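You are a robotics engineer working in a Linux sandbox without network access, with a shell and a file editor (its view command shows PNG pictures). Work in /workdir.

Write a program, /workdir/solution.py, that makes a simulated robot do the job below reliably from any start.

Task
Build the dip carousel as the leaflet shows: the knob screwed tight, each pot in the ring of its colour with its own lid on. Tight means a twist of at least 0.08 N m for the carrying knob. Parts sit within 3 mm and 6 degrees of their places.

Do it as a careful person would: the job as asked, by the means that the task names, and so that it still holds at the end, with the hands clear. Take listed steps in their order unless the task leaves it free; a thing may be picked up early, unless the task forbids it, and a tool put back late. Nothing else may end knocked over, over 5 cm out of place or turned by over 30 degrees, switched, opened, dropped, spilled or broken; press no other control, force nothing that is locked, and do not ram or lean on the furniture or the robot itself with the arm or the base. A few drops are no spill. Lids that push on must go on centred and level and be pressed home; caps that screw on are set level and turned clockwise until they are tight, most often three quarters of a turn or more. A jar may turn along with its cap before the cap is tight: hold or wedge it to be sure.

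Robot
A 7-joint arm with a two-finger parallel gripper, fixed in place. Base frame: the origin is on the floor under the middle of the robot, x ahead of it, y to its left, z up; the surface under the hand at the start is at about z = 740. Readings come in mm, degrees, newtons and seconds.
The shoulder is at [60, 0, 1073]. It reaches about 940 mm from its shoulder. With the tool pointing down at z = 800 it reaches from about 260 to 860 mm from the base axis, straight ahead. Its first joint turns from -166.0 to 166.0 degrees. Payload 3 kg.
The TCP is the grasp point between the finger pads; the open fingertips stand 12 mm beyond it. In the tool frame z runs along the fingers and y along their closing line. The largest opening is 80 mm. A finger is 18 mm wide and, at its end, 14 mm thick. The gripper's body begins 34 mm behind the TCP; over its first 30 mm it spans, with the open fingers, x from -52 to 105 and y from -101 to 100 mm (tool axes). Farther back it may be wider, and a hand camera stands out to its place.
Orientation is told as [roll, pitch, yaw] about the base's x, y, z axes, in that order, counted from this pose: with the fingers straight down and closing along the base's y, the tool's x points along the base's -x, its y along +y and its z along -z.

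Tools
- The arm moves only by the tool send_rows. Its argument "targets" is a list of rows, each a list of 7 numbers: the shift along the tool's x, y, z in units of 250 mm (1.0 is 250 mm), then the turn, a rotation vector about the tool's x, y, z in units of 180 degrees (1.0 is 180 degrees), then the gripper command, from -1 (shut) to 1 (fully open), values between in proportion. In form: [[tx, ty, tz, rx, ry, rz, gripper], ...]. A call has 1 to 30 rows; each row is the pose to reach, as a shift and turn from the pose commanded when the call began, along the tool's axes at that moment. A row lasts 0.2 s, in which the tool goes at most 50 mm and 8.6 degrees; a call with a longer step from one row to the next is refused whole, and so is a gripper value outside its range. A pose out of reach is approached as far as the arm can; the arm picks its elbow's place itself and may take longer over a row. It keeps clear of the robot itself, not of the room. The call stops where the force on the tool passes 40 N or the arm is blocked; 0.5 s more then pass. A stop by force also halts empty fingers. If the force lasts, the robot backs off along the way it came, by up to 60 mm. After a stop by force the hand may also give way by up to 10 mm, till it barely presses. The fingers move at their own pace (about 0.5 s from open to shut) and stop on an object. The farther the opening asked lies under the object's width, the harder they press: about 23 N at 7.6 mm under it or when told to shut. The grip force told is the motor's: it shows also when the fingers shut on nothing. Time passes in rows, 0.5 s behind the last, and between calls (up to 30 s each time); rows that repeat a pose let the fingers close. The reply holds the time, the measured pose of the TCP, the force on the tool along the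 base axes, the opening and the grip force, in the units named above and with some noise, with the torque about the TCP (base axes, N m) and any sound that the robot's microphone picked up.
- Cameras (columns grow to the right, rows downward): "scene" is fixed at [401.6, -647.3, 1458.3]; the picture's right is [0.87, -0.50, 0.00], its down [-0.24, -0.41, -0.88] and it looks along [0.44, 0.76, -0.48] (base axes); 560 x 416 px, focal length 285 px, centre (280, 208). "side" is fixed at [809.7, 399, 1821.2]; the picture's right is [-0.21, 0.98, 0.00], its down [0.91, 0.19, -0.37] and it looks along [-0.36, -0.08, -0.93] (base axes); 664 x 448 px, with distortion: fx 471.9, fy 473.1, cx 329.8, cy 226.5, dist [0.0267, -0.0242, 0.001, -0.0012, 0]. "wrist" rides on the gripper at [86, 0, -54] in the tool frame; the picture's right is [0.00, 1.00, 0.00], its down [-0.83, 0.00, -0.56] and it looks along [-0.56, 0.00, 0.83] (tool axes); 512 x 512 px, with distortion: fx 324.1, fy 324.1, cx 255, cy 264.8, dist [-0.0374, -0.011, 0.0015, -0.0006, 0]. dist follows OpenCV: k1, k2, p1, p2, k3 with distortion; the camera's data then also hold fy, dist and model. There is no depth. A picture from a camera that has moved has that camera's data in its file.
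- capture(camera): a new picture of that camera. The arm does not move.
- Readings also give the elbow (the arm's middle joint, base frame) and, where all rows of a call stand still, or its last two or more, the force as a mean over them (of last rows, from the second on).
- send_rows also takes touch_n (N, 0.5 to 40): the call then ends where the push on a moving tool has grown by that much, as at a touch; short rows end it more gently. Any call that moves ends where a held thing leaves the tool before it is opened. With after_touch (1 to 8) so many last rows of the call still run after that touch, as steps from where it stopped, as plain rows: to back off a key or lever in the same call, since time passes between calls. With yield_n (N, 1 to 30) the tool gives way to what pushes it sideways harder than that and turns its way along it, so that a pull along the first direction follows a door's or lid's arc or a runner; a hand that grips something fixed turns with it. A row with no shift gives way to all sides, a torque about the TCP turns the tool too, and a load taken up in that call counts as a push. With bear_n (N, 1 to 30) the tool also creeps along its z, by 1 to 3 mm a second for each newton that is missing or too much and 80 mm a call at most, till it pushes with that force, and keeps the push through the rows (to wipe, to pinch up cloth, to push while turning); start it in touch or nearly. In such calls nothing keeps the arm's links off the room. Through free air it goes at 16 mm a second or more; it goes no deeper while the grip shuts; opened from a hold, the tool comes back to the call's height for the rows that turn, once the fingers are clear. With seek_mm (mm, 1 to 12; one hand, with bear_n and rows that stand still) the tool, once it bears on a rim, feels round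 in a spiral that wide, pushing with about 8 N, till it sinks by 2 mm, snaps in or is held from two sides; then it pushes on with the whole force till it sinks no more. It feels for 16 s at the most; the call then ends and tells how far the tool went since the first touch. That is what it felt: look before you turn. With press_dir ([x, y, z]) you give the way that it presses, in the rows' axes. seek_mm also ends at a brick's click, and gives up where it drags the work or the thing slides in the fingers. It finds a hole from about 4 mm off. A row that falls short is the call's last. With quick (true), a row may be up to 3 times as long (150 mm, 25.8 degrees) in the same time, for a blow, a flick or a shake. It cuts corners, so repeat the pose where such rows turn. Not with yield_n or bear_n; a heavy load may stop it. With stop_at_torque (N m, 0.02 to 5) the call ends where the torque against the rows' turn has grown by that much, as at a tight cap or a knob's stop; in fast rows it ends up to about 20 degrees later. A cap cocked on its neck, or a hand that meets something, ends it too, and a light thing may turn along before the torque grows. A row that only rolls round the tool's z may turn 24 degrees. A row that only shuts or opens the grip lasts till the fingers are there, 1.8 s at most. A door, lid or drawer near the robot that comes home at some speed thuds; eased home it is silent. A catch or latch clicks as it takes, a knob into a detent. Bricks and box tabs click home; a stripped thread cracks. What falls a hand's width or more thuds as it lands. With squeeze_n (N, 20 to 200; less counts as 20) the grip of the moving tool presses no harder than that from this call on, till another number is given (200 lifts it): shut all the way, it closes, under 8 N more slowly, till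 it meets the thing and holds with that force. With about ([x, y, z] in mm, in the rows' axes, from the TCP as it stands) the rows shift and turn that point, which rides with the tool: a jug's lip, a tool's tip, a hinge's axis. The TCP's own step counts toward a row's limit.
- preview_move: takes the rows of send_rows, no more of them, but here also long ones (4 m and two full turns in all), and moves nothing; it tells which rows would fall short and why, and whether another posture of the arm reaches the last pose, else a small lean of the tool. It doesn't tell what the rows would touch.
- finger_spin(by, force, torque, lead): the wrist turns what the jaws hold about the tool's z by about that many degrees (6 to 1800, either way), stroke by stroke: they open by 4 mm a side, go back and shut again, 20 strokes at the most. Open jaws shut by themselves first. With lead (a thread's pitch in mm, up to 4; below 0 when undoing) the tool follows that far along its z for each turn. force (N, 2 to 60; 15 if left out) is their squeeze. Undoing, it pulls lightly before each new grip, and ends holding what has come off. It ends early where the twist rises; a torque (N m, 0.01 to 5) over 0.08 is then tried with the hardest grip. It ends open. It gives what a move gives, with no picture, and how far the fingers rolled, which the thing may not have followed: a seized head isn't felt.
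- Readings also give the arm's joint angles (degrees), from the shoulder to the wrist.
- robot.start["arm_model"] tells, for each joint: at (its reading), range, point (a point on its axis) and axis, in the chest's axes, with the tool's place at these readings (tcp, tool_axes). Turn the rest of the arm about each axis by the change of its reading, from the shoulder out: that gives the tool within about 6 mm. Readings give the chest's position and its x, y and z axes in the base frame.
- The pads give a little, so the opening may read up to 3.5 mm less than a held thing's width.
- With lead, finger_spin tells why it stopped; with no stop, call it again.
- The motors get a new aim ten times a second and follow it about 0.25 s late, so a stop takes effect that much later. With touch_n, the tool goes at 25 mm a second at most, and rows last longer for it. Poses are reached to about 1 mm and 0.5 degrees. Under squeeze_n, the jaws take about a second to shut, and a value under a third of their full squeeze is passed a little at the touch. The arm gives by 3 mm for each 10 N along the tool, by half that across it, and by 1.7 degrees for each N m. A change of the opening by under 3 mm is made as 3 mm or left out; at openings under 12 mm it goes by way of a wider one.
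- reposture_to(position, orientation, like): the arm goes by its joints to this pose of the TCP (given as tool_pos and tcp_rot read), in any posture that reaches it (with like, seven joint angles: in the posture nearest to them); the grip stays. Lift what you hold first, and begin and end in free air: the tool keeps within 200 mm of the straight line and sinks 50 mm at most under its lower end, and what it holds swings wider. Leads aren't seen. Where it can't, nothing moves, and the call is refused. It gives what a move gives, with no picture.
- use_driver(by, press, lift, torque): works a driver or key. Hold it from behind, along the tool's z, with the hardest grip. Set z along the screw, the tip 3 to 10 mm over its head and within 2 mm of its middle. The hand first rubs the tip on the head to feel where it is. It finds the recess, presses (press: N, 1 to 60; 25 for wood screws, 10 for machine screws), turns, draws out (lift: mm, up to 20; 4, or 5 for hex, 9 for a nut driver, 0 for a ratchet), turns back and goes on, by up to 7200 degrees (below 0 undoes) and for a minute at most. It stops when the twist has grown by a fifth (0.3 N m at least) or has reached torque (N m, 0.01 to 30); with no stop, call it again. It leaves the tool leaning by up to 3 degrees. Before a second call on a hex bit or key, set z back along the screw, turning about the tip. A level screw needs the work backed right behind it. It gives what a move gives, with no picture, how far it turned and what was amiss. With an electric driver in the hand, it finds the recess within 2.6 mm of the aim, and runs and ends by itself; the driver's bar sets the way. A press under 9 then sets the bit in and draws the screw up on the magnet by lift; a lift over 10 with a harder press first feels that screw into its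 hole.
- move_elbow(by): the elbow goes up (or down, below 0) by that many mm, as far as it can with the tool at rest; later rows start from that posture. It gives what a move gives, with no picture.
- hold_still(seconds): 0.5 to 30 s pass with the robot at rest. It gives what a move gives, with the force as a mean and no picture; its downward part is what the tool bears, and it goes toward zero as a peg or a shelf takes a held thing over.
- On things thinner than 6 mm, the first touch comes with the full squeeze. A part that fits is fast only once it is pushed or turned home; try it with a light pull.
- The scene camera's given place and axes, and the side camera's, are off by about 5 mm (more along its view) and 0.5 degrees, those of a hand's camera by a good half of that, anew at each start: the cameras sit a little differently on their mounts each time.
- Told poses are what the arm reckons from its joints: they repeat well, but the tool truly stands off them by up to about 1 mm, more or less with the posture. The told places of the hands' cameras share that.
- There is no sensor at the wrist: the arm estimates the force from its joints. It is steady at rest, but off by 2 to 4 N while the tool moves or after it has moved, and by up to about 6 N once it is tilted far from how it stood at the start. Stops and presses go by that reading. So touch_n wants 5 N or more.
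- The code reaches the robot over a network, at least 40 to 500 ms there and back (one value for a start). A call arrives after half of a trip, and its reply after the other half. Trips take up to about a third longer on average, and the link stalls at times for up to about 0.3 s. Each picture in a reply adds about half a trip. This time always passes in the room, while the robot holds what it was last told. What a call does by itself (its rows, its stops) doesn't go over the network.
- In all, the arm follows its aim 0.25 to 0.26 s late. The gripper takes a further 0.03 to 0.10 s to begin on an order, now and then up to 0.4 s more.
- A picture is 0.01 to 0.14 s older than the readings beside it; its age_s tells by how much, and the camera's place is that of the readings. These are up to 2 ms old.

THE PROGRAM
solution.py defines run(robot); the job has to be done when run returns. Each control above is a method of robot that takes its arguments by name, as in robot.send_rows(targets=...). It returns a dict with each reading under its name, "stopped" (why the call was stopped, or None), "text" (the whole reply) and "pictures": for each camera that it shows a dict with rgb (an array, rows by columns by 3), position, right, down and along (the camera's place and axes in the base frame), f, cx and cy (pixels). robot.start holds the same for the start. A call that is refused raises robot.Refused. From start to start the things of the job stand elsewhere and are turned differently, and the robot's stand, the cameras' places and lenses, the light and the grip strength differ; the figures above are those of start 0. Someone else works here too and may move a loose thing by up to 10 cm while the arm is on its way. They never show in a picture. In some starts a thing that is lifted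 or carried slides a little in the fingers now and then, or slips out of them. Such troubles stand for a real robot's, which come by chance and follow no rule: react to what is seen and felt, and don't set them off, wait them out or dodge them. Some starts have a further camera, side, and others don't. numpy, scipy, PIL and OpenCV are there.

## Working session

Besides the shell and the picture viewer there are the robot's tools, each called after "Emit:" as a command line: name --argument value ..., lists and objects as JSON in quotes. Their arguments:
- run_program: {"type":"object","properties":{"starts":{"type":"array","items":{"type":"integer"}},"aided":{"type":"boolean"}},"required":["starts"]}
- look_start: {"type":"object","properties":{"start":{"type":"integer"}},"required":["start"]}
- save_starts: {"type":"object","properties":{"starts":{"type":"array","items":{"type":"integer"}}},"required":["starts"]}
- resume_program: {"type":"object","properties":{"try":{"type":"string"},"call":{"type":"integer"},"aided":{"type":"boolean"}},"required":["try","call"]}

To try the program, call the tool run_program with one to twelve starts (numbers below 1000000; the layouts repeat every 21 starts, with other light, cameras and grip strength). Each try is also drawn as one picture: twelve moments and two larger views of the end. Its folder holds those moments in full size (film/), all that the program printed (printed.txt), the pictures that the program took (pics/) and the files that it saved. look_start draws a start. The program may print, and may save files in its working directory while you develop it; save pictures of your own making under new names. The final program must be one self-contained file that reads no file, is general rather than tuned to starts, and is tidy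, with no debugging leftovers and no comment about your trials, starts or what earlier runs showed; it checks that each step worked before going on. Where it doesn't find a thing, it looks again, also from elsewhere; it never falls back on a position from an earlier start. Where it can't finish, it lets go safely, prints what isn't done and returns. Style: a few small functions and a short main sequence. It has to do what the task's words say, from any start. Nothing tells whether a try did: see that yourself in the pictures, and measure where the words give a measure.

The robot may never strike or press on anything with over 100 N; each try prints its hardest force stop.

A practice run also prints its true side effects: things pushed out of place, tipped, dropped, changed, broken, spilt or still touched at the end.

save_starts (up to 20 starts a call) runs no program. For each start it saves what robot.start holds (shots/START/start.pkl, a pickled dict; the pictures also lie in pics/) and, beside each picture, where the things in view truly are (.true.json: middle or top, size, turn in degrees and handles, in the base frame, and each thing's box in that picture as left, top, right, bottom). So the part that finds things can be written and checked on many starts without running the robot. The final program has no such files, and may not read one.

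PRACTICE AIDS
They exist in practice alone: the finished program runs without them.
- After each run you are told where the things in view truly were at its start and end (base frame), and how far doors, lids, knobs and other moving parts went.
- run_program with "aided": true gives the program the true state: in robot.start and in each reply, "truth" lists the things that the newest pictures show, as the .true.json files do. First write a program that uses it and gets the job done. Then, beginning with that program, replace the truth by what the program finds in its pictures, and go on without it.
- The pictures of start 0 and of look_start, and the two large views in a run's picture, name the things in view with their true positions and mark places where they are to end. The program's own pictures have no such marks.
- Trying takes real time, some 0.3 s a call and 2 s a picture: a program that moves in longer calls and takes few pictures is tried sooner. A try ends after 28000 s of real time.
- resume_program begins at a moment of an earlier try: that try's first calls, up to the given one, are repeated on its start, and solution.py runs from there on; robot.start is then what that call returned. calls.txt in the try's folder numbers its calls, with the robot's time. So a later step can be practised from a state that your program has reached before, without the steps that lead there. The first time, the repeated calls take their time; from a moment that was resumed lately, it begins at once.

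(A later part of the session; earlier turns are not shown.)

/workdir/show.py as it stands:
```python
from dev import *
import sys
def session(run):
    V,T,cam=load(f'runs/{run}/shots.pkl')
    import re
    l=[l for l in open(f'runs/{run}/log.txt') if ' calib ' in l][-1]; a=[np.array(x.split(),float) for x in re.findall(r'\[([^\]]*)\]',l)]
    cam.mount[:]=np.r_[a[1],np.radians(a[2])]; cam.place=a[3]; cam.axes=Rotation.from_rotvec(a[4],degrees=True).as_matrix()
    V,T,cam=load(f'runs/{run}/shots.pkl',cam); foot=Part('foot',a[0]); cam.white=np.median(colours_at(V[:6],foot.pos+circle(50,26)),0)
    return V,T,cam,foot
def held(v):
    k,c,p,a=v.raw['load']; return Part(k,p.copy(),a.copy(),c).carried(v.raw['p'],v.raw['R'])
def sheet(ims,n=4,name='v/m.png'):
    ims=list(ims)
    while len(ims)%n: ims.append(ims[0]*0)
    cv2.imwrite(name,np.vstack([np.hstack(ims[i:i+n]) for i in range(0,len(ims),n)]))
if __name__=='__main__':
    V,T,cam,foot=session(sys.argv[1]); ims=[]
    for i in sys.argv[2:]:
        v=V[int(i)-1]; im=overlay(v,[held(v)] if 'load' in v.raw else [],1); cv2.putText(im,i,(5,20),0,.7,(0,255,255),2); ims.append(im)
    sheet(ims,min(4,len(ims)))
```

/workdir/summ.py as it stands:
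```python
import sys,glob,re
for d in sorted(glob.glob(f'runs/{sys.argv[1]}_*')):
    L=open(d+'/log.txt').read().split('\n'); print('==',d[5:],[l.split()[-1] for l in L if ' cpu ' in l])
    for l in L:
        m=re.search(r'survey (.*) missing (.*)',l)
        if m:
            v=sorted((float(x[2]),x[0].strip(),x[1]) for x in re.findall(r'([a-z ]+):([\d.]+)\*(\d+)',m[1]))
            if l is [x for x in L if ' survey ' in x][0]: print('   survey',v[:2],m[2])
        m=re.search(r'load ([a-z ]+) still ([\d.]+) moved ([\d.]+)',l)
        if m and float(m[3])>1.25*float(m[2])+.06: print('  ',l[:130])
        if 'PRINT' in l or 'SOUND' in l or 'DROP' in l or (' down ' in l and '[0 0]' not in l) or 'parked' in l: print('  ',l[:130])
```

Emit:
run_program --starts '[224,225,226,227,228,229,230,231]' --aided true

```text
start 224: the program ran to its end; ended at 1024 s after 402 calls; force stops 1, the hardest at 40 N; side effects: none; picture: runs/031_start224/film.png
truly, at the start (base frame, mm): bearing ring middle [533.0, 385.0, 747.0], turned 123.0 degrees; carousel turntable middle [740.0, 475.0, 753.0], turned -50.0 degrees; spacer tube middle [544.0, 451.0, 765.0], turned -70.0 degrees; garnish dish middle [516.0, 641.0, 747.0], turned 81.0 degrees; red dip pot middle [834.0, -117.0, 762.0], turned 179.0 degrees; red pot lid middle [621.0, 150.0, 755.0], turned -93.0 degrees; yellow dip pot middle [797.0, 94.0, 762.0], turned -70.0 degrees; yellow pot lid middle [543.0, 297.0, 755.0], turned 114.0 degrees; green dip pot middle [921.0, -51.0, 762.0], turned -50.0 degrees; green pot lid middle [533.0, 186.0, 755.0], turned -175.0 degrees; blue dip pot middle [563.0, -71.0, 762.0], turned -140.0 degrees; blue pot lid middle [575.0, 28.0, 755.0], turned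 -66.0 degrees; purple dip pot middle [653.0, -7.0, 762.0], turned 100.0 degrees; purple pot lid middle [763.0, -42.0, 755.0], turned 165.0 degrees; carrying knob middle [513.0, 513.0, 756.0], turned 157.0 degrees; marble carousel foot middle [750.0, 240.0, 806.0], turned -90.0 degrees
truly, at the end (base frame, mm): bearing ring middle [750.0, 240.0, 773.0], turned 63.0 degrees; carousel turntable middle [751.0, 240.0, 793.0], turned -39.0 degrees; spacer tube middle [750.0, 239.0, 831.0], turned -139.0 degrees; garnish dish middle [750.0, 239.0, 863.0], turned 43.0 degrees; red dip pot middle [707.0, 186.0, 812.0], turned -161.0 degrees; red pot lid middle [708.0, 186.0, 842.0], turned 48.0 degrees; yellow dip pot middle [788.0, 181.0, 812.0], turned -10.0 degrees; yellow pot lid middle [787.0, 181.0, 842.0], turned 6.0 degrees; green dip pot middle [817.0, 258.0, 812.0], turned -20.0 degrees; green pot lid middle [817.0, 258.0, 842.0], turned 121.0 degrees; blue dip pot middle [754.0, 310.0, 812.0], turned -59.0 degrees; blue pot lid middle [755.0, 309.0, 842.0], turned -55.0 degrees; purple dip pot middle [685.0, 266.0, 812.0], turned 20.0 degrees; purple pot lid middle [686.0, 265.0, 842.0], turned -100.0 degrees; carrying knob middle [750.0, 240.0, 881.0], turned -44.0 degrees; marble carousel foot middle [750.0, 240.0, 806.0], turned -90.0 degrees
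the carousel has been moved
the arm did not get to its pose (stopped in row 8: the force on the tool passed its limit at 40 N (the readings are from after the stop); the commanded pose is now the measured one)
The carousel is built.

start 225: the program ran to its end; ended at 964 s after 366 calls; force stops 0; side effects: none; picture: runs/031_start225/film.png
truly, at the start (base frame, mm): bearing ring middle [559.0, 439.0, 747.0], turned -20.0 degrees; carousel turntable middle [592.0, 618.0, 753.0], turned 97.0 degrees; spacer tube middle [648.0, 434.0, 765.0], turned 39.0 degrees; garnish dish middle [417.0, 595.0, 747.0], turned -66.0 degrees; red dip pot middle [680.0, -69.0, 762.0], turned 178.0 degrees; red pot lid middle [440.0, 299.0, 755.0], turned -109.0 degrees; yellow dip pot middle [641.0, -176.0, 762.0], turned 163.0 degrees; yellow pot lid middle [425.0, 406.0, 755.0], turned 75.0 degrees; green dip pot middle [581.0, -98.0, 762.0], turned -107.0 degrees; green pot lid middle [465.0, 165.0, 755.0], turned -73.0 degrees; blue dip pot middle [573.0, 66.0, 762.0], turned -44.0 degrees; blue pot lid middle [681.0, 63.0, 755.0], turned 111.0 degrees; purple dip pot middle [779.0, -106.0, 762.0], turned -77.0 degrees; purple pot lid middle [457.0, -99.0, 755.0], turned 41.0 degrees; carrying knob middle [401.0, 496.0, 756.0], turned 19.0 degrees; marble carousel foot middle [600.0, 240.0, 806.0], turned -90.0 degrees
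truly, at the end (base frame, mm): bearing ring middle [600.0, 240.0, 773.0], turned -70.0 degrees; carousel turntable middle [600.0, 240.0, 793.0], turned 71.0 degrees; spacer tube middle [600.0, 240.0, 831.0], turned -10.0 degrees; garnish dish middle [600.0, 240.0, 863.0], turned -75.0 degrees; red dip pot middle [667.0, 217.0, 812.0], turned 148.0 degrees; red pot lid middle [667.0, 218.0, 842.0], turned -109.0 degrees; yellow dip pot middle [642.0, 296.0, 812.0], turned -136.0 degrees; yellow pot lid middle [642.0, 296.0, 842.0], turned 25.0 degrees; green dip pot middle [561.0, 298.0, 812.0], turned 14.0 degrees; green pot lid middle [560.0, 297.0, 842.0], turned -23.0 degrees; blue dip pot middle [533.0, 220.0, 812.0], turned -84.0 degrees; blue pot lid middle [533.0, 221.0, 842.0], turned -69.0 degrees; purple dip pot middle [598.0, 171.0, 812.0], turned -17.0 degrees; purple pot lid middle [599.0, 171.0, 842.0], turned -49.0 degrees; carrying knob middle [600.0, 240.0, 881.0], turned -54.0 degrees; marble carousel foot middle [600.0, 240.0, 806.0], turned -90.0 degrees
The carousel is built.

start 226: the program ran to its end; ended at 1284 s after 430 calls; force stops 0; side effects: none; picture: runs/031_start226/film.png
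truly, at the start (base frame, mm): bearing ring middle [542.0, 470.0, 747.0], turned 7.0 degrees; carousel turntable middle [702.0, 584.0, 753.0], turned -177.0 degrees; spacer tube middle [775.0, 442.0, 765.0], turned -122.0 degrees; garnish dish middle [515.0, 663.0, 747.0], turned 77.0 degrees; red dip pot middle [832.0, 40.0, 762.0], turned -86.0 degrees; red pot lid middle [594.0, 111.0, 755.0], turned 100.0 degrees; yellow dip pot middle [684.0, 119.0, 762.0], turned 130.0 degrees; yellow pot lid middle [563.0, 257.0, 755.0], turned 22.0 degrees; green dip pot middle [952.0, -7.0, 762.0], turned 20.0 degrees; green pot lid middle [499.0, 132.0, 755.0], turned 171.0 degrees; blue dip pot middle [748.0, -91.0, 762.0], turned 48.0 degrees; blue pot lid middle [484.0, 53.0, 755.0], turned 54.0 degrees; purple dip pot middle [590.0, -67.0, 762.0], turned -130.0 degrees; purple pot lid middle [707.0, -2.0, 755.0], turned -31.0 degrees; carrying knob middle [576.0, 354.0, 756.0], turned 179.0 degrees; wheel knob middle [635.0, -170.0, 751.0], turned -90.0 degrees
truly, at the end (base frame, mm): bearing ring middle [700.0, 290.0, 773.0], turned -14.0 degrees; carousel turntable middle [700.0, 290.0, 793.0], turned 52.0 degrees; spacer tube middle [700.0, 290.0, 831.0], turned 108.0 degrees; garnish dish middle [700.0, 290.0, 863.0], turned -4.0 degrees; red dip pot middle [756.0, 248.0, 812.0], turned 153.0 degrees; red pot lid middle [755.0, 247.0, 842.0], turned 30.0 degrees; yellow dip pot middle [758.0, 329.0, 812.0], turned 140.0 degrees; yellow pot lid middle [758.0, 329.0, 842.0], turned 92.0 degrees; green dip pot middle [680.0, 357.0, 812.0], turned -40.0 degrees; green pot lid middle [681.0, 356.0, 842.0], turned -170.0 degrees; blue dip pot middle [630.0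, 292.0, 812.0], turned -142.0 degrees; blue pot lid middle [631.0, 291.0, 842.0], turned 154.0 degrees; purple dip pot middle [676.0, 225.0, 812.0], turned -130.0 degrees; purple pot lid middle [676.0, 226.0, 842.0], turned -151.0 degrees; carrying knob middle [700.0, 290.0, 881.0], turned -84.0 degrees; marble carousel foot middle [700.0, 290.0, 806.0], turned -90.0 degrees
the dish is not where it was
The carousel is built.

start 227: the program ran to its end; ended at 1129 s after 404 calls; force stops 0; side effects: none; picture: runs/031_start227/film.png
truly, at the start (base frame, mm): bearing ring middle [408.0, 323.0, 747.0], turned -171.0 degrees; carousel turntable middle [590.0, 525.0, 753.0], turned -50.0 degrees; spacer tube middle [470.0, 753.0, 765.0], turned 116.0 degrees; garnish dish middle [397.0, 537.0, 747.0], turned -89.0 degrees; red dip pot middle [734.0, -136.0, 762.0], turned -31.0 degrees; red pot lid middle [441.0, 24.0, 755.0], turned 92.0 degrees; yellow dip pot middle [487.0, -89.0, 762.0], turned 119.0 degrees; yellow pot lid middle [651.0, 108.0, 755.0], turned 11.0 degrees; green dip pot middle [611.0, 16.0, 762.0], turned -168.0 degrees; green pot lid middle [462.0, 246.0, 755.0], turned 26.0 degrees; blue dip pot middle [573.0, -77.0, 762.0], turned -2.0 degrees; blue pot lid middle [526.0, 145.0, 755.0], turned 50.0 degrees; purple dip pot middle [708.0, 3.0, 762.0], turned 72.0 degrees; purple pot lid middle [518.0, 47.0, 755.0], turned 143.0 degrees; carrying knob middle [400.0, 137.0, 756.0], turned -39.0 degrees
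truly, at the end (base frame, mm): bearing ring middle [600.0, 291.0, 773.0], turned 137.0 degrees; carousel turntable middle [600.0, 290.0, 793.0], turned -73.0 degrees; spacer tube middle [600.0, 290.0, 831.0], turned 116.0 degrees; garnish dish middle [600.0, 290.0, 863.0], turned -179.0 degrees; red dip pot middle [533.0, 270.0, 812.0], turned -10.0 degrees; red pot lid middle [534.0, 270.0, 842.0], turned -147.0 degrees; yellow dip pot middle [598.0, 220.0, 812.0], turned 29.0 degrees; yellow pot lid middle [599.0, 220.0, 842.0], turned 1.0 degrees; green dip pot middle [666.0, 268.0, 812.0], turned 152.0 degrees; green pot lid middle [666.0, 269.0, 842.0], turned -164.0 degrees; blue dip pot middle [642.0, 346.0, 812.0], turned 49.0 degrees; blue pot lid middle [642.0, 347.0, 842.0], turned 69.0 degrees; purple dip pot middle [559.0, 347.0, 812.0], turned -18.0 degrees; purple pot lid middle [559.0, 346.0, 842.0], turned -177.0 degrees; carrying knob middle [600.0, 290.0, 881.0], turned -60.0 degrees; marble carousel foot middle [600.0, 290.0, 806.0], turned -90.0 degrees
the bearing is not where it was
The carousel is built.

start 228: the program ran to its end; ended at 1116 s after 418 calls; force stops 0; side effects: none; picture: runs/031_start228/film.png
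truly, at the start (base frame, mm): bearing ring middle [513.0, 439.0, 747.0], turned 55.0 degrees; carousel turntable middle [705.0, 537.0, 753.0], turned -14.0 degrees; spacer tube middle [453.0, 296.0, 765.0], turned 52.0 degrees; garnish dish middle [515.0, 695.0, 747.0], turned -93.0 degrees; red dip pot middle [745.0, 55.0, 762.0], turned -92.0 degrees; red pot lid middle [624.0, 139.0, 755.0], turned 170.0 degrees; yellow dip pot middle [719.0, -158.0, 762.0], turned 176.0 degrees; yellow pot lid middle [521.0, 286.0, 755.0], turned -53.0 degrees; green dip pot middle [747.0, -37.0, 762.0], turned -92.0 degrees; green pot lid middle [739.0, 151.0, 755.0], turned -111.0 degrees; blue dip pot middle [852.0, -18.0, 762.0], turned 135.0 degrees; blue pot lid middle [634.0, 43.0, 755.0], turned -173.0 degrees; purple dip pot middle [799.0, -158.0, 762.0], turned 48.0 degrees; purple pot lid middle [528.0, 81.0, 755.0], turned -92.0 degrees; carrying knob middle [535.0, 586.0, 756.0], turned -85.0 degrees; marble carousel foot middle [700.0, 290.0, 806.0], turned -90.0 degrees
truly, at the end (base frame, mm): bearing ring middle [700.0, 290.0, 773.0], turned -5.0 degrees; carousel turntable middle [700.0, 290.0, 793.0], turned -23.0 degrees; spacer tube middle [700.0, 290.0, 831.0], turned 42.0 degrees; garnish dish middle [700.0, 290.0, 863.0], turned -93.0 degrees; red dip pot middle [672.0, 226.0, 812.0], turned 137.0 degrees; red pot lid middle [673.0, 226.0, 842.0], turned 139.0 degrees; yellow dip pot middle [752.0, 245.0, 812.0], turned 116.0 degrees; yellow pot lid middle [752.0, 245.0, 842.0], turned -103.0 degrees; green dip pot middle [760.0, 326.0, 812.0], turned -66.0 degrees; green pot lid middle [760.0, 326.0, 842.0], turned -140.0 degrees; blue dip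 pot middle [683.0, 358.0, 812.0], turned 155.0 degrees; blue pot lid middle [683.0, 358.0, 842.0], turned -153.0 degrees; purple dip pot middle [630.0, 295.0, 812.0], turned 25.0 degrees; purple pot lid middle [630.0, 294.0, 842.0], turned -1.0 degrees; carrying knob middle [700.0, 290.0, 881.0], turned -56.0 degrees; marble carousel foot middle [700.0, 290.0, 806.0], turned -90.0 degrees
the green pot is not where it was
The carousel is built.

start 229: the program ran to its end; ended at 1056 s after 351 calls; force stops 0; side effects: none; picture: runs/031_start229/film.png
truly, at the start (base frame, mm): bearing ring middle [352.0, 372.0, 747.0], turned 78.0 degrees; carousel turntable middle [541.0, 438.0, 753.0], turned -54.0 degrees; spacer tube middle [357.0, 487.0, 765.0], turned -134.0 degrees; garnish dish middle [431.0, 669.0, 747.0], turned 123.0 degrees; red dip pot middle [560.0, -219.0, 762.0], turned -96.0 degrees; red pot lid middle [431.0, -141.0, 755.0], turned -8.0 degrees; yellow dip pot middle [516.0, -62.0, 762.0], turned 104.0 degrees; yellow pot lid middle [446.0, 41.0, 755.0], turned 102.0 degrees; green dip pot middle [317.0, 119.0, 762.0], turned 8.0 degrees; green pot lid middle [531.0, -139.0, 755.0], turned 3.0 degrees; blue dip pot middle [610.0, -72.0, 762.0], turned -14.0 degrees; blue pot lid middle [391.0, -49.0, 755.0], turned -113.0 degrees; purple dip pot middle [779.0, -74.0, 762.0], turned 9.0 degrees; purple pot lid middle [625.0, 49.0, 755.0], turned -61.0 degrees; carrying knob middle [327.0, 227.0, 756.0], turned -33.0 degrees; marble carousel foot middle [550.0, 190.0, 806.0], turned -90.0 degrees
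truly, at the end (base frame, mm): bearing ring middle [549.0, 190.0, 773.0], turned 46.0 degrees; carousel turntable middle [550.0, 190.0, 793.0], turned -76.0 degrees; spacer tube middle [549.0, 190.0, 831.0], turned -166.0 degrees; garnish dish middle [549.0, 190.0, 863.0], turned 81.0 degrees; red dip pot middle [483.0, 173.0, 812.0], turned 23.0 degrees; red pot lid middle [484.0, 173.0, 842.0], turned 133.0 degrees; yellow dip pot middle [544.0, 121.0, 812.0], turned 3.0 degrees; yellow pot lid middle [545.0, 121.0, 842.0], turned -9.0 degrees; green dip pot middle [614.0, 164.0, 812.0], turned -23.0 degrees; green pot lid middle [614.0, 165.0, 842.0], turned -17.0 degrees; blue dip pot middle [595.0, 243.0, 812.0], turned 25.0 degrees; blue pot lid middle [596.0, 243.0, 842.0], turned -73.0 degrees; purple dip pot middle [512.0, 249.0, 812.0], turned -90.0 degrees; purple pot lid middle [513.0, 249.0, 842.0], turned -111.0 degrees; carrying knob middle [549.0, 190.0, 881.0], turned -70.0 degrees; marble carousel foot middle [549.0, 190.0, 806.0], turned -92.0 degrees
The carousel is built.

start 230: the program ran to its end; ended at 955 s after 365 calls; force stops 0; side effects: none; picture: runs/031_start230/film.png
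truly, at the start (base frame, mm): bearing ring middle [443.0, 427.0, 747.0], turned -25.0 degrees; carousel turntable middle [607.0, 580.0, 753.0], turned 93.0 degrees; spacer tube middle [377.0, 468.0, 765.0], turned -94.0 degrees; garnish dish middle [414.0, 728.0, 747.0], turned 43.0 degrees; red dip pot middle [474.0, 2.0, 762.0], turned -115.0 degrees; red pot lid middle [559.0, -8.0, 755.0], turned 12.0 degrees; yellow dip pot middle [851.0, -19.0, 762.0], turned -173.0 degrees; yellow pot lid middle [446.0, 287.0, 755.0], turned 4.0 degrees; green dip pot middle [720.0, 170.0, 762.0], turned 93.0 degrees; green pot lid middle [472.0, 196.0, 755.0], turned 88.0 degrees; blue dip pot middle [555.0, 111.0, 762.0], turned -177.0 degrees; blue pot lid middle [486.0, 86.0, 755.0], turned -96.0 degrees; purple dip pot middle [647.0, 77.0, 762.0], turned -22.0 degrees; purple pot lid middle [405.0, 85.0, 755.0], turned -133.0 degrees; carrying knob middle [644.0, 419.0, 756.0], turned -110.0 degrees
truly, at the end (base frame, mm): bearing ring middle [600.0, 290.0, 773.0], turned -56.0 degrees; carousel turntable middle [600.0, 290.0, 793.0], turned 84.0 degrees; spacer tube middle [600.0, 290.0, 831.0], turned -123.0 degrees; garnish dish middle [600.0, 290.0, 863.0], turned 43.0 degrees; red dip pot middle [670.0, 282.0, 812.0], turned 175.0 degrees; red pot lid middle [671.0, 282.0, 842.0], turned 2.0 degrees; yellow dip pot middle [629.0, 353.0, 812.0], turned 17.0 degrees; yellow pot lid middle [630.0, 354.0, 842.0], turned 74.0 degrees; green dip pot middle [548.0, 337.0, 812.0], turned 103.0 degrees; green pot lid middle [549.0, 337.0, 842.0], turned 128.0 degrees; blue dip pot middle [540.0, 256.0, 812.0], turned 153.0 degrees; blue pot lid middle [540.0,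 257.0, 842.0], turned 24.0 degrees; purple dip pot middle [614.0, 222.0, 812.0], turned 9.0 degrees; purple pot lid middle [614.0, 223.0, 842.0], turned 127.0 degrees; carrying knob middle [600.0, 290.0, 881.0], turned -44.0 degrees; marble carousel foot middle [600.0, 290.0, 806.0], turned -90.0 degrees
The carousel is built.

start 231: the program ran to its end; ended at 1121 s after 368 calls; force stops 0; side effects: none; picture: runs/031_start231/film.png
truly, at the start (base frame, mm): bearing ring middle [461.0, 718.0, 747.0], turned 106.0 degrees; carousel turntable middle [638.0, 666.0, 753.0], turned 82.0 degrees; spacer tube middle [627.0, 437.0, 765.0], turned 101.0 degrees; garnish dish middle [437.0, 562.0, 747.0], turned 57.0 degrees; red dip pot middle [782.0, -21.0, 762.0], turned 76.0 degrees; red pot lid middle [480.0, 118.0, 755.0], turned 78.0 degrees; yellow dip pot middle [522.0, -61.0, 762.0], turned 58.0 degrees; yellow pot lid middle [647.0, 49.0, 755.0], turned 150.0 degrees; green dip pot middle [595.0, 154.0, 762.0], turned 167.0 degrees; green pot lid middle [391.0, 113.0, 755.0], turned 72.0 degrees; blue dip pot middle [413.0, -37.0, 762.0], turned 48.0 degrees; blue pot lid middle [512.0, 439.0, 755.0], turned -18.0 degrees; purple dip pot middle [595.0, -133.0, 762.0], turned 91.0 degrees; purple pot lid middle [604.0, -39.0, 755.0], turned -94.0 degrees; carrying knob middle [423.0, 337.0, 756.0], turned 152.0 degrees; marble carousel foot middle [600.0, 290.0, 806.0], turned -90.0 degrees
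truly, at the end (base frame, mm): bearing ring middle [600.0, 291.0, 773.0], turned 85.0 degrees; carousel turntable middle [600.0, 291.0, 793.0], turned -28.0 degrees; spacer tube middle [600.0, 290.0, 831.0], turned 132.0 degrees; garnish dish middle [600.0, 290.0, 863.0], turned 27.0 degrees; red dip pot middle [568.0, 229.0, 812.0], turned -99.0 degrees; red pot lid middle [569.0, 230.0, 842.0], turned -133.0 degrees; yellow dip pot middle [649.0, 240.0, 812.0], turned -2.0 degrees; yellow pot lid middle [649.0, 240.0, 842.0], turned 89.0 degrees; green dip pot middle [663.0, 321.0, 812.0], turned 157.0 degrees; green pot lid middle [662.0, 320.0, 842.0], turned -25.0 degrees; blue dip pot middle [590.0, 359.0, 812.0], turned 98.0 degrees; blue pot lid middle [590.0, 359.0, 842.0], turned 72.0 degrees; purple dip pot middle [531.0, 302.0, 812.0], turned -169.0 degrees; purple pot lid middle [532.0, 301.0, 842.0], turned 5.0 degrees; carrying knob middle [600.0, 290.0, 881.0], turned -44.0 degrees; carousel leaflet middle [834.0, 279.0, 873.0], turned -79.0 degrees
The carousel is built.
```

```bash
cd /workdir && grep -n -B7 -A16 "has been moved" runs/031_start224/log.txt | cut -c1-230; python summ.py 031 | cut -c1-150 | grep -v survey
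```

```text
117-#308 p75 t830    twin 0.52 [0.27]
118-#308 p75 t830 costs green lid 8.99 False
119-#308 p75 t830 pick green lid yaw-az 98.49 tilt -5 r 507.89
120-#310 p76 t837 confirm green lid 0.56 [-0.29 0.74 0.00] [-0.77 0.96 -0.30]
121-#313 p76 t842 grip 14.00 [-0.63 -0.26 -0.58] q [13.30 28.20 7.20 133.40 4.30 19.40 -104.70] [20.40 -111.13]
122-#317 p77 t852    load green lid still 0.56 moved 0.59 [0.16 0.03 -0.84] -0.13 TRUE [1.61 -0.48 -0.44] 0
123-#317 p77 t852    foot [25.37 -62.62 0.00] 0.31 0.00
124:#317 p77 t852 PRINT the carousel has been moved
125-#317 p77 t852    state [818.00 258.50 880.70] 14.00 [22.50 59.20 -7.30 55.70 9.10 61.00 -25.30] T[817, 257, 868] y104 t0
126-#318 p77 t856 STOP send_rows stopped in row 8: the force on the tool passed its limit at 40 N (the readings are from after the stop); the commanded pose is now the measured one [745.10 278.00 915.00] 13.60
127-#318 p77 t856 PRINT the arm did not get to its pose (stopped in row 8: the force on the tool passed its limit at 40 N (the readings are from after the stop); the commanded pose is now the measured one)
128-#318 p77 t856    state [745.10 278.00 915.00] 13.60 [27.70 40.30 -7.50 84.50 8.20 49.50 -30.00] T[748, 280, 902] y146 t8
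129-#321 p77 t862 parked [576.41 267.89 754.70] 0.00 -4.90 [1.34 1.03 -0.60]
130-#329 p79 t881    foot [-25.10 62.85 0.00] 0.44 0.10
131-#329 p79 t881 rings -129.56 [0.65 0.60 0.73 0.72 0.41]
132-#329 p79 t881 costs green lid 11.33 False
133-#329 p79 t881 pick green lid yaw-az 2.58 tilt -5 r 581.76
134-#331 p80 t889 confirm green lid 0.55 [4.60 4.96 0.00] [1.02 0.85 -0.30]
135-#334 p80 t894 grip 13.80 [0.08 0.15 0.22] q [25.60 35.30 1.80 120.50 -2.60 19.10 -0.70] [19.22 -2.90]
136-#338 p81 t903    load green lid still 0.51 moved 0.57 [0.11 0.06 -0.90] -0.22 TRUE [0.91 -0.58 -0.68] 1
137-#340 p81 t906 down green lid [0 0] yaw-az -28.80 tilt -5.10 above end -1.20 [0.00 -0.30 4.20] q [23.10 61.80 -6.90 54.80 3.80 59.30 28.30] [59.52 30.63] T[818, 258, 842] y120 t0
138-#347 p83 t920 rings -129.47 [0.60 0.65 0.67 0.73 0.54]
139-#347 p83 t920 inspect green lid 0.54 [-1.24 0.40 0.22] 0.13 T[817, 258, 842] y120 t0
140-#347 p83 t920    twin 0.54 [0.29]
== 031_start224 ['133.21']
   #215 p55 t624 parked [635.78 430.31 762.00] 0.00 -30 [-0.26 -0.09 0.10]
   #317 p77 t852 PRINT the carousel has been moved
   #318 p77 t856 PRINT the arm did not get to its pose (stopped in row 8: the force on the tool passed its limit at 40 N (the reading
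   #321 p77 t862 parked [576.41 267.89 754.70] 0.00 -4.90 [1.34 1.03 -0.60]
   #377 p89 t980 down purple lid [1.80 0] yaw-az 106.80 tilt 0.10 above end 4.20 [0.00 1.00 1.60] q [3.00 40.10 23.50 96.20 -20.80 47
   #379 p89 t982 down purple lid [-1.80 0] yaw-az 107.09 tilt 0.10 above end 7.30 [0.70 0.70 1.00] q [2.40 40.20 23.80 95.40 -20.10 4
   #381 p89 t985 down purple lid [3.60 0] yaw-az 106.65 tilt 0.10 above end 3.50 [-0.70 0.90 2.20] q [3.10 40.20 23.50 96.30 -21.00 4
   #383 p89 t988 down purple lid [-3.60 0] yaw-az 107.23 tilt 0.10 above end 5.40 [0.10 1.30 3.20] q [2.30 40.30 23.80 95.70 -20.30 4
   #385 p89 t990 down purple lid [0 1.80] yaw-az 106.99 tilt 0.10 above end 4.70 [-0.70 0.00 1.50] q [2.70 39.90 23.40 96.40 -20.70 4
   #387 p89 t992 down purple lid [0 -1.80] yaw-az 106.90 tilt 0.10 above end 4.60 [-0.90 0.60 0.80] q [2.70 40.70 23.80 95.20 -20.30 
   #389 p89 t995 down purple lid [5.40 0] yaw-az 106.51 tilt 0.10 above end -2.00 [0.70 -0.60 6.10] q [3.00 40.80 23.70 96.20 -20.60 
   #402 p93 t1024 PRINT The carousel is built.
== 031_start225 ['115.12']
   #78 p30 t154    load turntable still 0.18 moved 0.52 [-0.94 0.18 0.57] 0.02 TRUE [-1.12 0.13 0.61] 0
   #139 p41 t309 parked [487.64 516.93 756.00] 90.00 -5.00 [0.75 0.87 0.10]
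   #366 p89 t964 PRINT The carousel is built.
== 031_start226 ['156.85']
   #116 p37 t303 PRINT the dish is not where it was
   #198 p66 t529 parked [499.71 357.21 756.00] 90.00 15.20 [-0.68 -0.51 -0.10]
   #430 p114 t1284 PRINT The carousel is built.
== 031_start227 ['152.53']
   #53 p25 t110 PRINT the bearing is not where it was
   #135 p55 t307    load turntable still 0.23 moved 0.52 [-0.48 0.17 0.26] 0.37 TRUE [0.55 -0.01 0.60] 0
   #404 p113 t1129 PRINT The carousel is built.
== 031_start228 ['141.62']
   #78 p30 t159    load turntable still 0.29 moved 0.48 [-1.09 0.14 0.13] -0.12 TRUE [-0.89 -0.50 0.64] 0
   #132 p41 t305 parked [526.37 435.06 756.00] 90.00 -0.00 [-0.22 0.24 -0.00]
   #212 p56 t641 PRINT the green pot is not where it was
   #314 p90 t885    load purple pot still 0.21 moved 0.63 [0.03 -0.00 4.97] -0.57 TRUE [1.56 0.32 4.76] 1
   #418 p114 t1116 PRINT The carousel is built.
== 031_start229 ['117.51']
   #351 p88 t1056 PRINT The carousel is built.
== 031_start230 ['124.69']
   #137 p41 t306 parked [442.72 426.42 756.00] 90.00 5.10 [0.28 0.73 0.30]
   #365 p89 t955 PRINT The carousel is built.
== 031_start231 ['120.59']
   #138 p41 t362 parked [437.06 561.08 756.00] 90.00 -0.00 [0.11 0.60 0.00]
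   #190 p49 t649    load red pot still 0.16 moved 0.67 [-0.94 0.06 5.85] 0.68 TRUE [0.87 0.11 5.91] 0
   #353 p85 t1082    load purple lid still 0.14 moved 0.67 [-0.23 0.05 5.66] -0.10 TRUE [0.54 -0.57 5.40] 0
   #368 p89 t1121 PRINT The carousel is built.
```

```bash
cd /workdir && sed -n '141,175p' runs/031_start224/log.txt | cut -c1-250; grep -n "purple pot" runs/031_start224/log.txt | cut -c1-220; python show.py 031_start224 77 88 89 91
```

```text
#347 p83 t920 costs blue lid 1.96 False
#347 p83 t920 pick blue lid yaw-az 46.87 tilt 0 r 515.77
#349 p84 t925 confirm blue lid 0.60 [0.82 0.34 0.00] [0.82 0.48 -0.30]
#352 p84 t930 grip 14.00 [-0.42 0.42 -0.30] q [-1.50 28.80 3.90 132.00 -5.30 19.30 -43.10] [19.25 -46.84]
#355 p85 t938    load blue lid still 0.64 moved 0.66 [-0.15 0.07 -0.70] -0.08 TRUE [0.41 0.24 -0.10] 0
#357 p85 t941 down blue lid [0 0] yaw-az 35.92 tilt -0.10 above end -1.00 [-0.20 0.30 6.80] q [18.60 54.10 8.30 68.10 -8.10 58.30 -32.20] [58.55 -35.96] T[755, 310, 841] y-56 t0
#365 p87 t958 rings -129.51 [0.60 0.65 0.68 0.74 0.55]
#365 p87 t958 inspect blue lid 0.62 [0.25 -0.82 0.10] 0.18 T[755, 310, 842] y-56 t0
#365 p87 t958    twin 0.62 [0.27]
#365 p87 t958 costs purple lid 2.45 False
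#365 p87 t958 pick purple lid yaw-az 43.38 tilt 0 r 703.90
#367 p88 t964 confirm purple lid 0.53 [0.32 0.66 0.00] [-0.01 1.19 -0.30]
#370 p88 t968 grip 14.00 [-0.59 -0.09 -0.30] q [-5.80 51.40 3.10 86.90 -3.90 41.80 -41.00] [41.91 -43.32]
#373 p89 t975    load purple lid still 0.58 moved 0.62 [0.43 0.02 -0.69] -0.35 TRUE [2.00 0.29 -0.70] 0
#375 p89 t978 down purple lid [0 0] yaw-az 106.94 tilt 0.10 above end 4.90 [-0.10 0.70 2.20] q [2.60 40.30 23.70 95.90 -20.40 47.70 -95.00] [46.15 -106.84] T[687, 266, 847] y-103 t5
#377 p89 t980 down purple lid [1.80 0] yaw-az 106.80 tilt 0.10 above end 4.20 [0.00 1.00 1.60] q [3.00 40.10 23.50 96.20 -20.80 47.80 -94.40] [46.09 -106.69] T[685, 267, 847] y-103 t7
#379 p89 t982 down purple lid [-1.80 0] yaw-az 107.09 tilt 0.10 above end 7.30 [0.70 0.70 1.00] q [2.40 40.20 23.80 95.40 -20.10 49.10 -95.40] [46.21 -106.98] T[687, 263, 850] y-102 t7
#381 p89 t985 down purple lid [3.60 0] yaw-az 106.65 tilt 0.10 above end 3.50 [-0.70 0.90 2.20] q [3.10 40.20 23.50 96.30 -21.00 47.40 -94.20] [46.02 -106.55] T[685, 269, 846] y-102 t9
#383 p89 t988 down purple lid [-3.60 0] yaw-az 107.23 tilt 0.10 above end 5.40 [0.10 1.30 3.20] q [2.30 40.30 23.80 95.70 -20.30 48.30 -95.40] [46.28 -107.13] T[688, 262, 848] y-101 t5
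#385 p89 t990 down purple lid [0 1.80] yaw-az 106.99 tilt 0.10 above end 4.70 [-0.70 0.00 1.50] q [2.70 39.90 23.40 96.40 -20.70 47.70 -94.20] [45.94 -106.88] T[686, 263, 847] y-101 t7
#387 p89 t992 down purple lid [0 -1.80] yaw-az 106.90 tilt 0.10 above end 4.60 [-0.90 0.60 0.80] q [2.70 40.70 23.80 95.20 -20.30 48.70 -95.10] [46.36 -106.79] T[688, 266, 847] y-100 t7
#389 p89 t995 down purple lid [5.40 0] yaw-az 106.51 tilt 0.10 above end -2.00 [0.70 -0.60 6.10] q [3.00 40.80 23.70 96.20 -20.60 47.40 -94.40] [45.96 -106.40] T[683, 269, 841] y-99 t4
#396 p91 t1009 rings -129.16 [0.67 0.65 0.67 0.73 0.70]
#396 p91 t1009 inspect purple lid 0.57 [0.98 -0.62 0.39] 0.20 T[686, 265, 842] y-100 t0
#396 p91 t1009    twin 0.57 [0.32]
#401 p93 t1020 rings -129.16 [0.68 0.64 0.68 0.72 0.72]
#401 p93 t1020 inspect red lid 0.54 [1.91 -0.96 0.21] 0.22 T[708, 186, 842] y48 t0
#401 p93 t1020    twin 0.54 [0.24]
#401 p93 t1020 inspect yellow lid 0.51 [-0.92 0.18 0.48] 0.11 T[787, 181, 842] y6 t0
#401 p93 t1020    twin 0.51 [0.27]
#401 p93 t1020 inspect green lid 0.53 [-0.92 -0.15 0.36] 0.25 T[817, 258, 842] y121 t0
#401 p93 t1020    twin 0.53 [0.30]
#401 p93 t1020 inspect blue lid 0.62 [0.54 -1.27 0.32] 0.28 T[755, 309, 842] y-55 t0
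#401 p93 t1020    twin 0.62 [0.27]
#401 p93 t1020 inspect purple lid 0.58 [1.16 -0.79 0.18] 0.23 T[686, 265, 842] y-100 t0
2:#51 p24 t78 survey turntable:0.78*822 yellow pot:0.75*781 red lid:0.69*499 yellow lid:0.68*498 red pot:0.69*421 dish:0.63*413 bearing:0.75*403 blue pot:0.66*396 purple pot:0.61*379 green pot:0.69*377 green lid:0.62*320
91:#253 p63 t706 costs purple pot 13.32 False
92:#253 p63 t706 pick purple pot yaw-az 60.62 tilt -15 r 593.21
93:#256 p64 t717 confirm purple pot 0.63 [0.37 0.10 0.00] [0.55 0.66 0.00]
95:#262 p65 t729    load purple pot still 0.53 moved 0.62 [-1.38 0.03 0.26] 0.25 TRUE [0.26 -0.15 -0.69] 0
96:#264 p65 t733 down purple pot [0 0] yaw-az -43.06 tilt -15.10 above end 0.30 [-0.40 0.00 1.60] q [47.30 40.80 -24.00 105.30 8.50 26.70 42.90] [28.96 61.34] T[685, 267, 812] y20 t0
98:#271 p67 t746 inspect purple pot 0.69 [-0.09 0.22 0.54] 0.42 T[685, 267, 812] y20 t0
```

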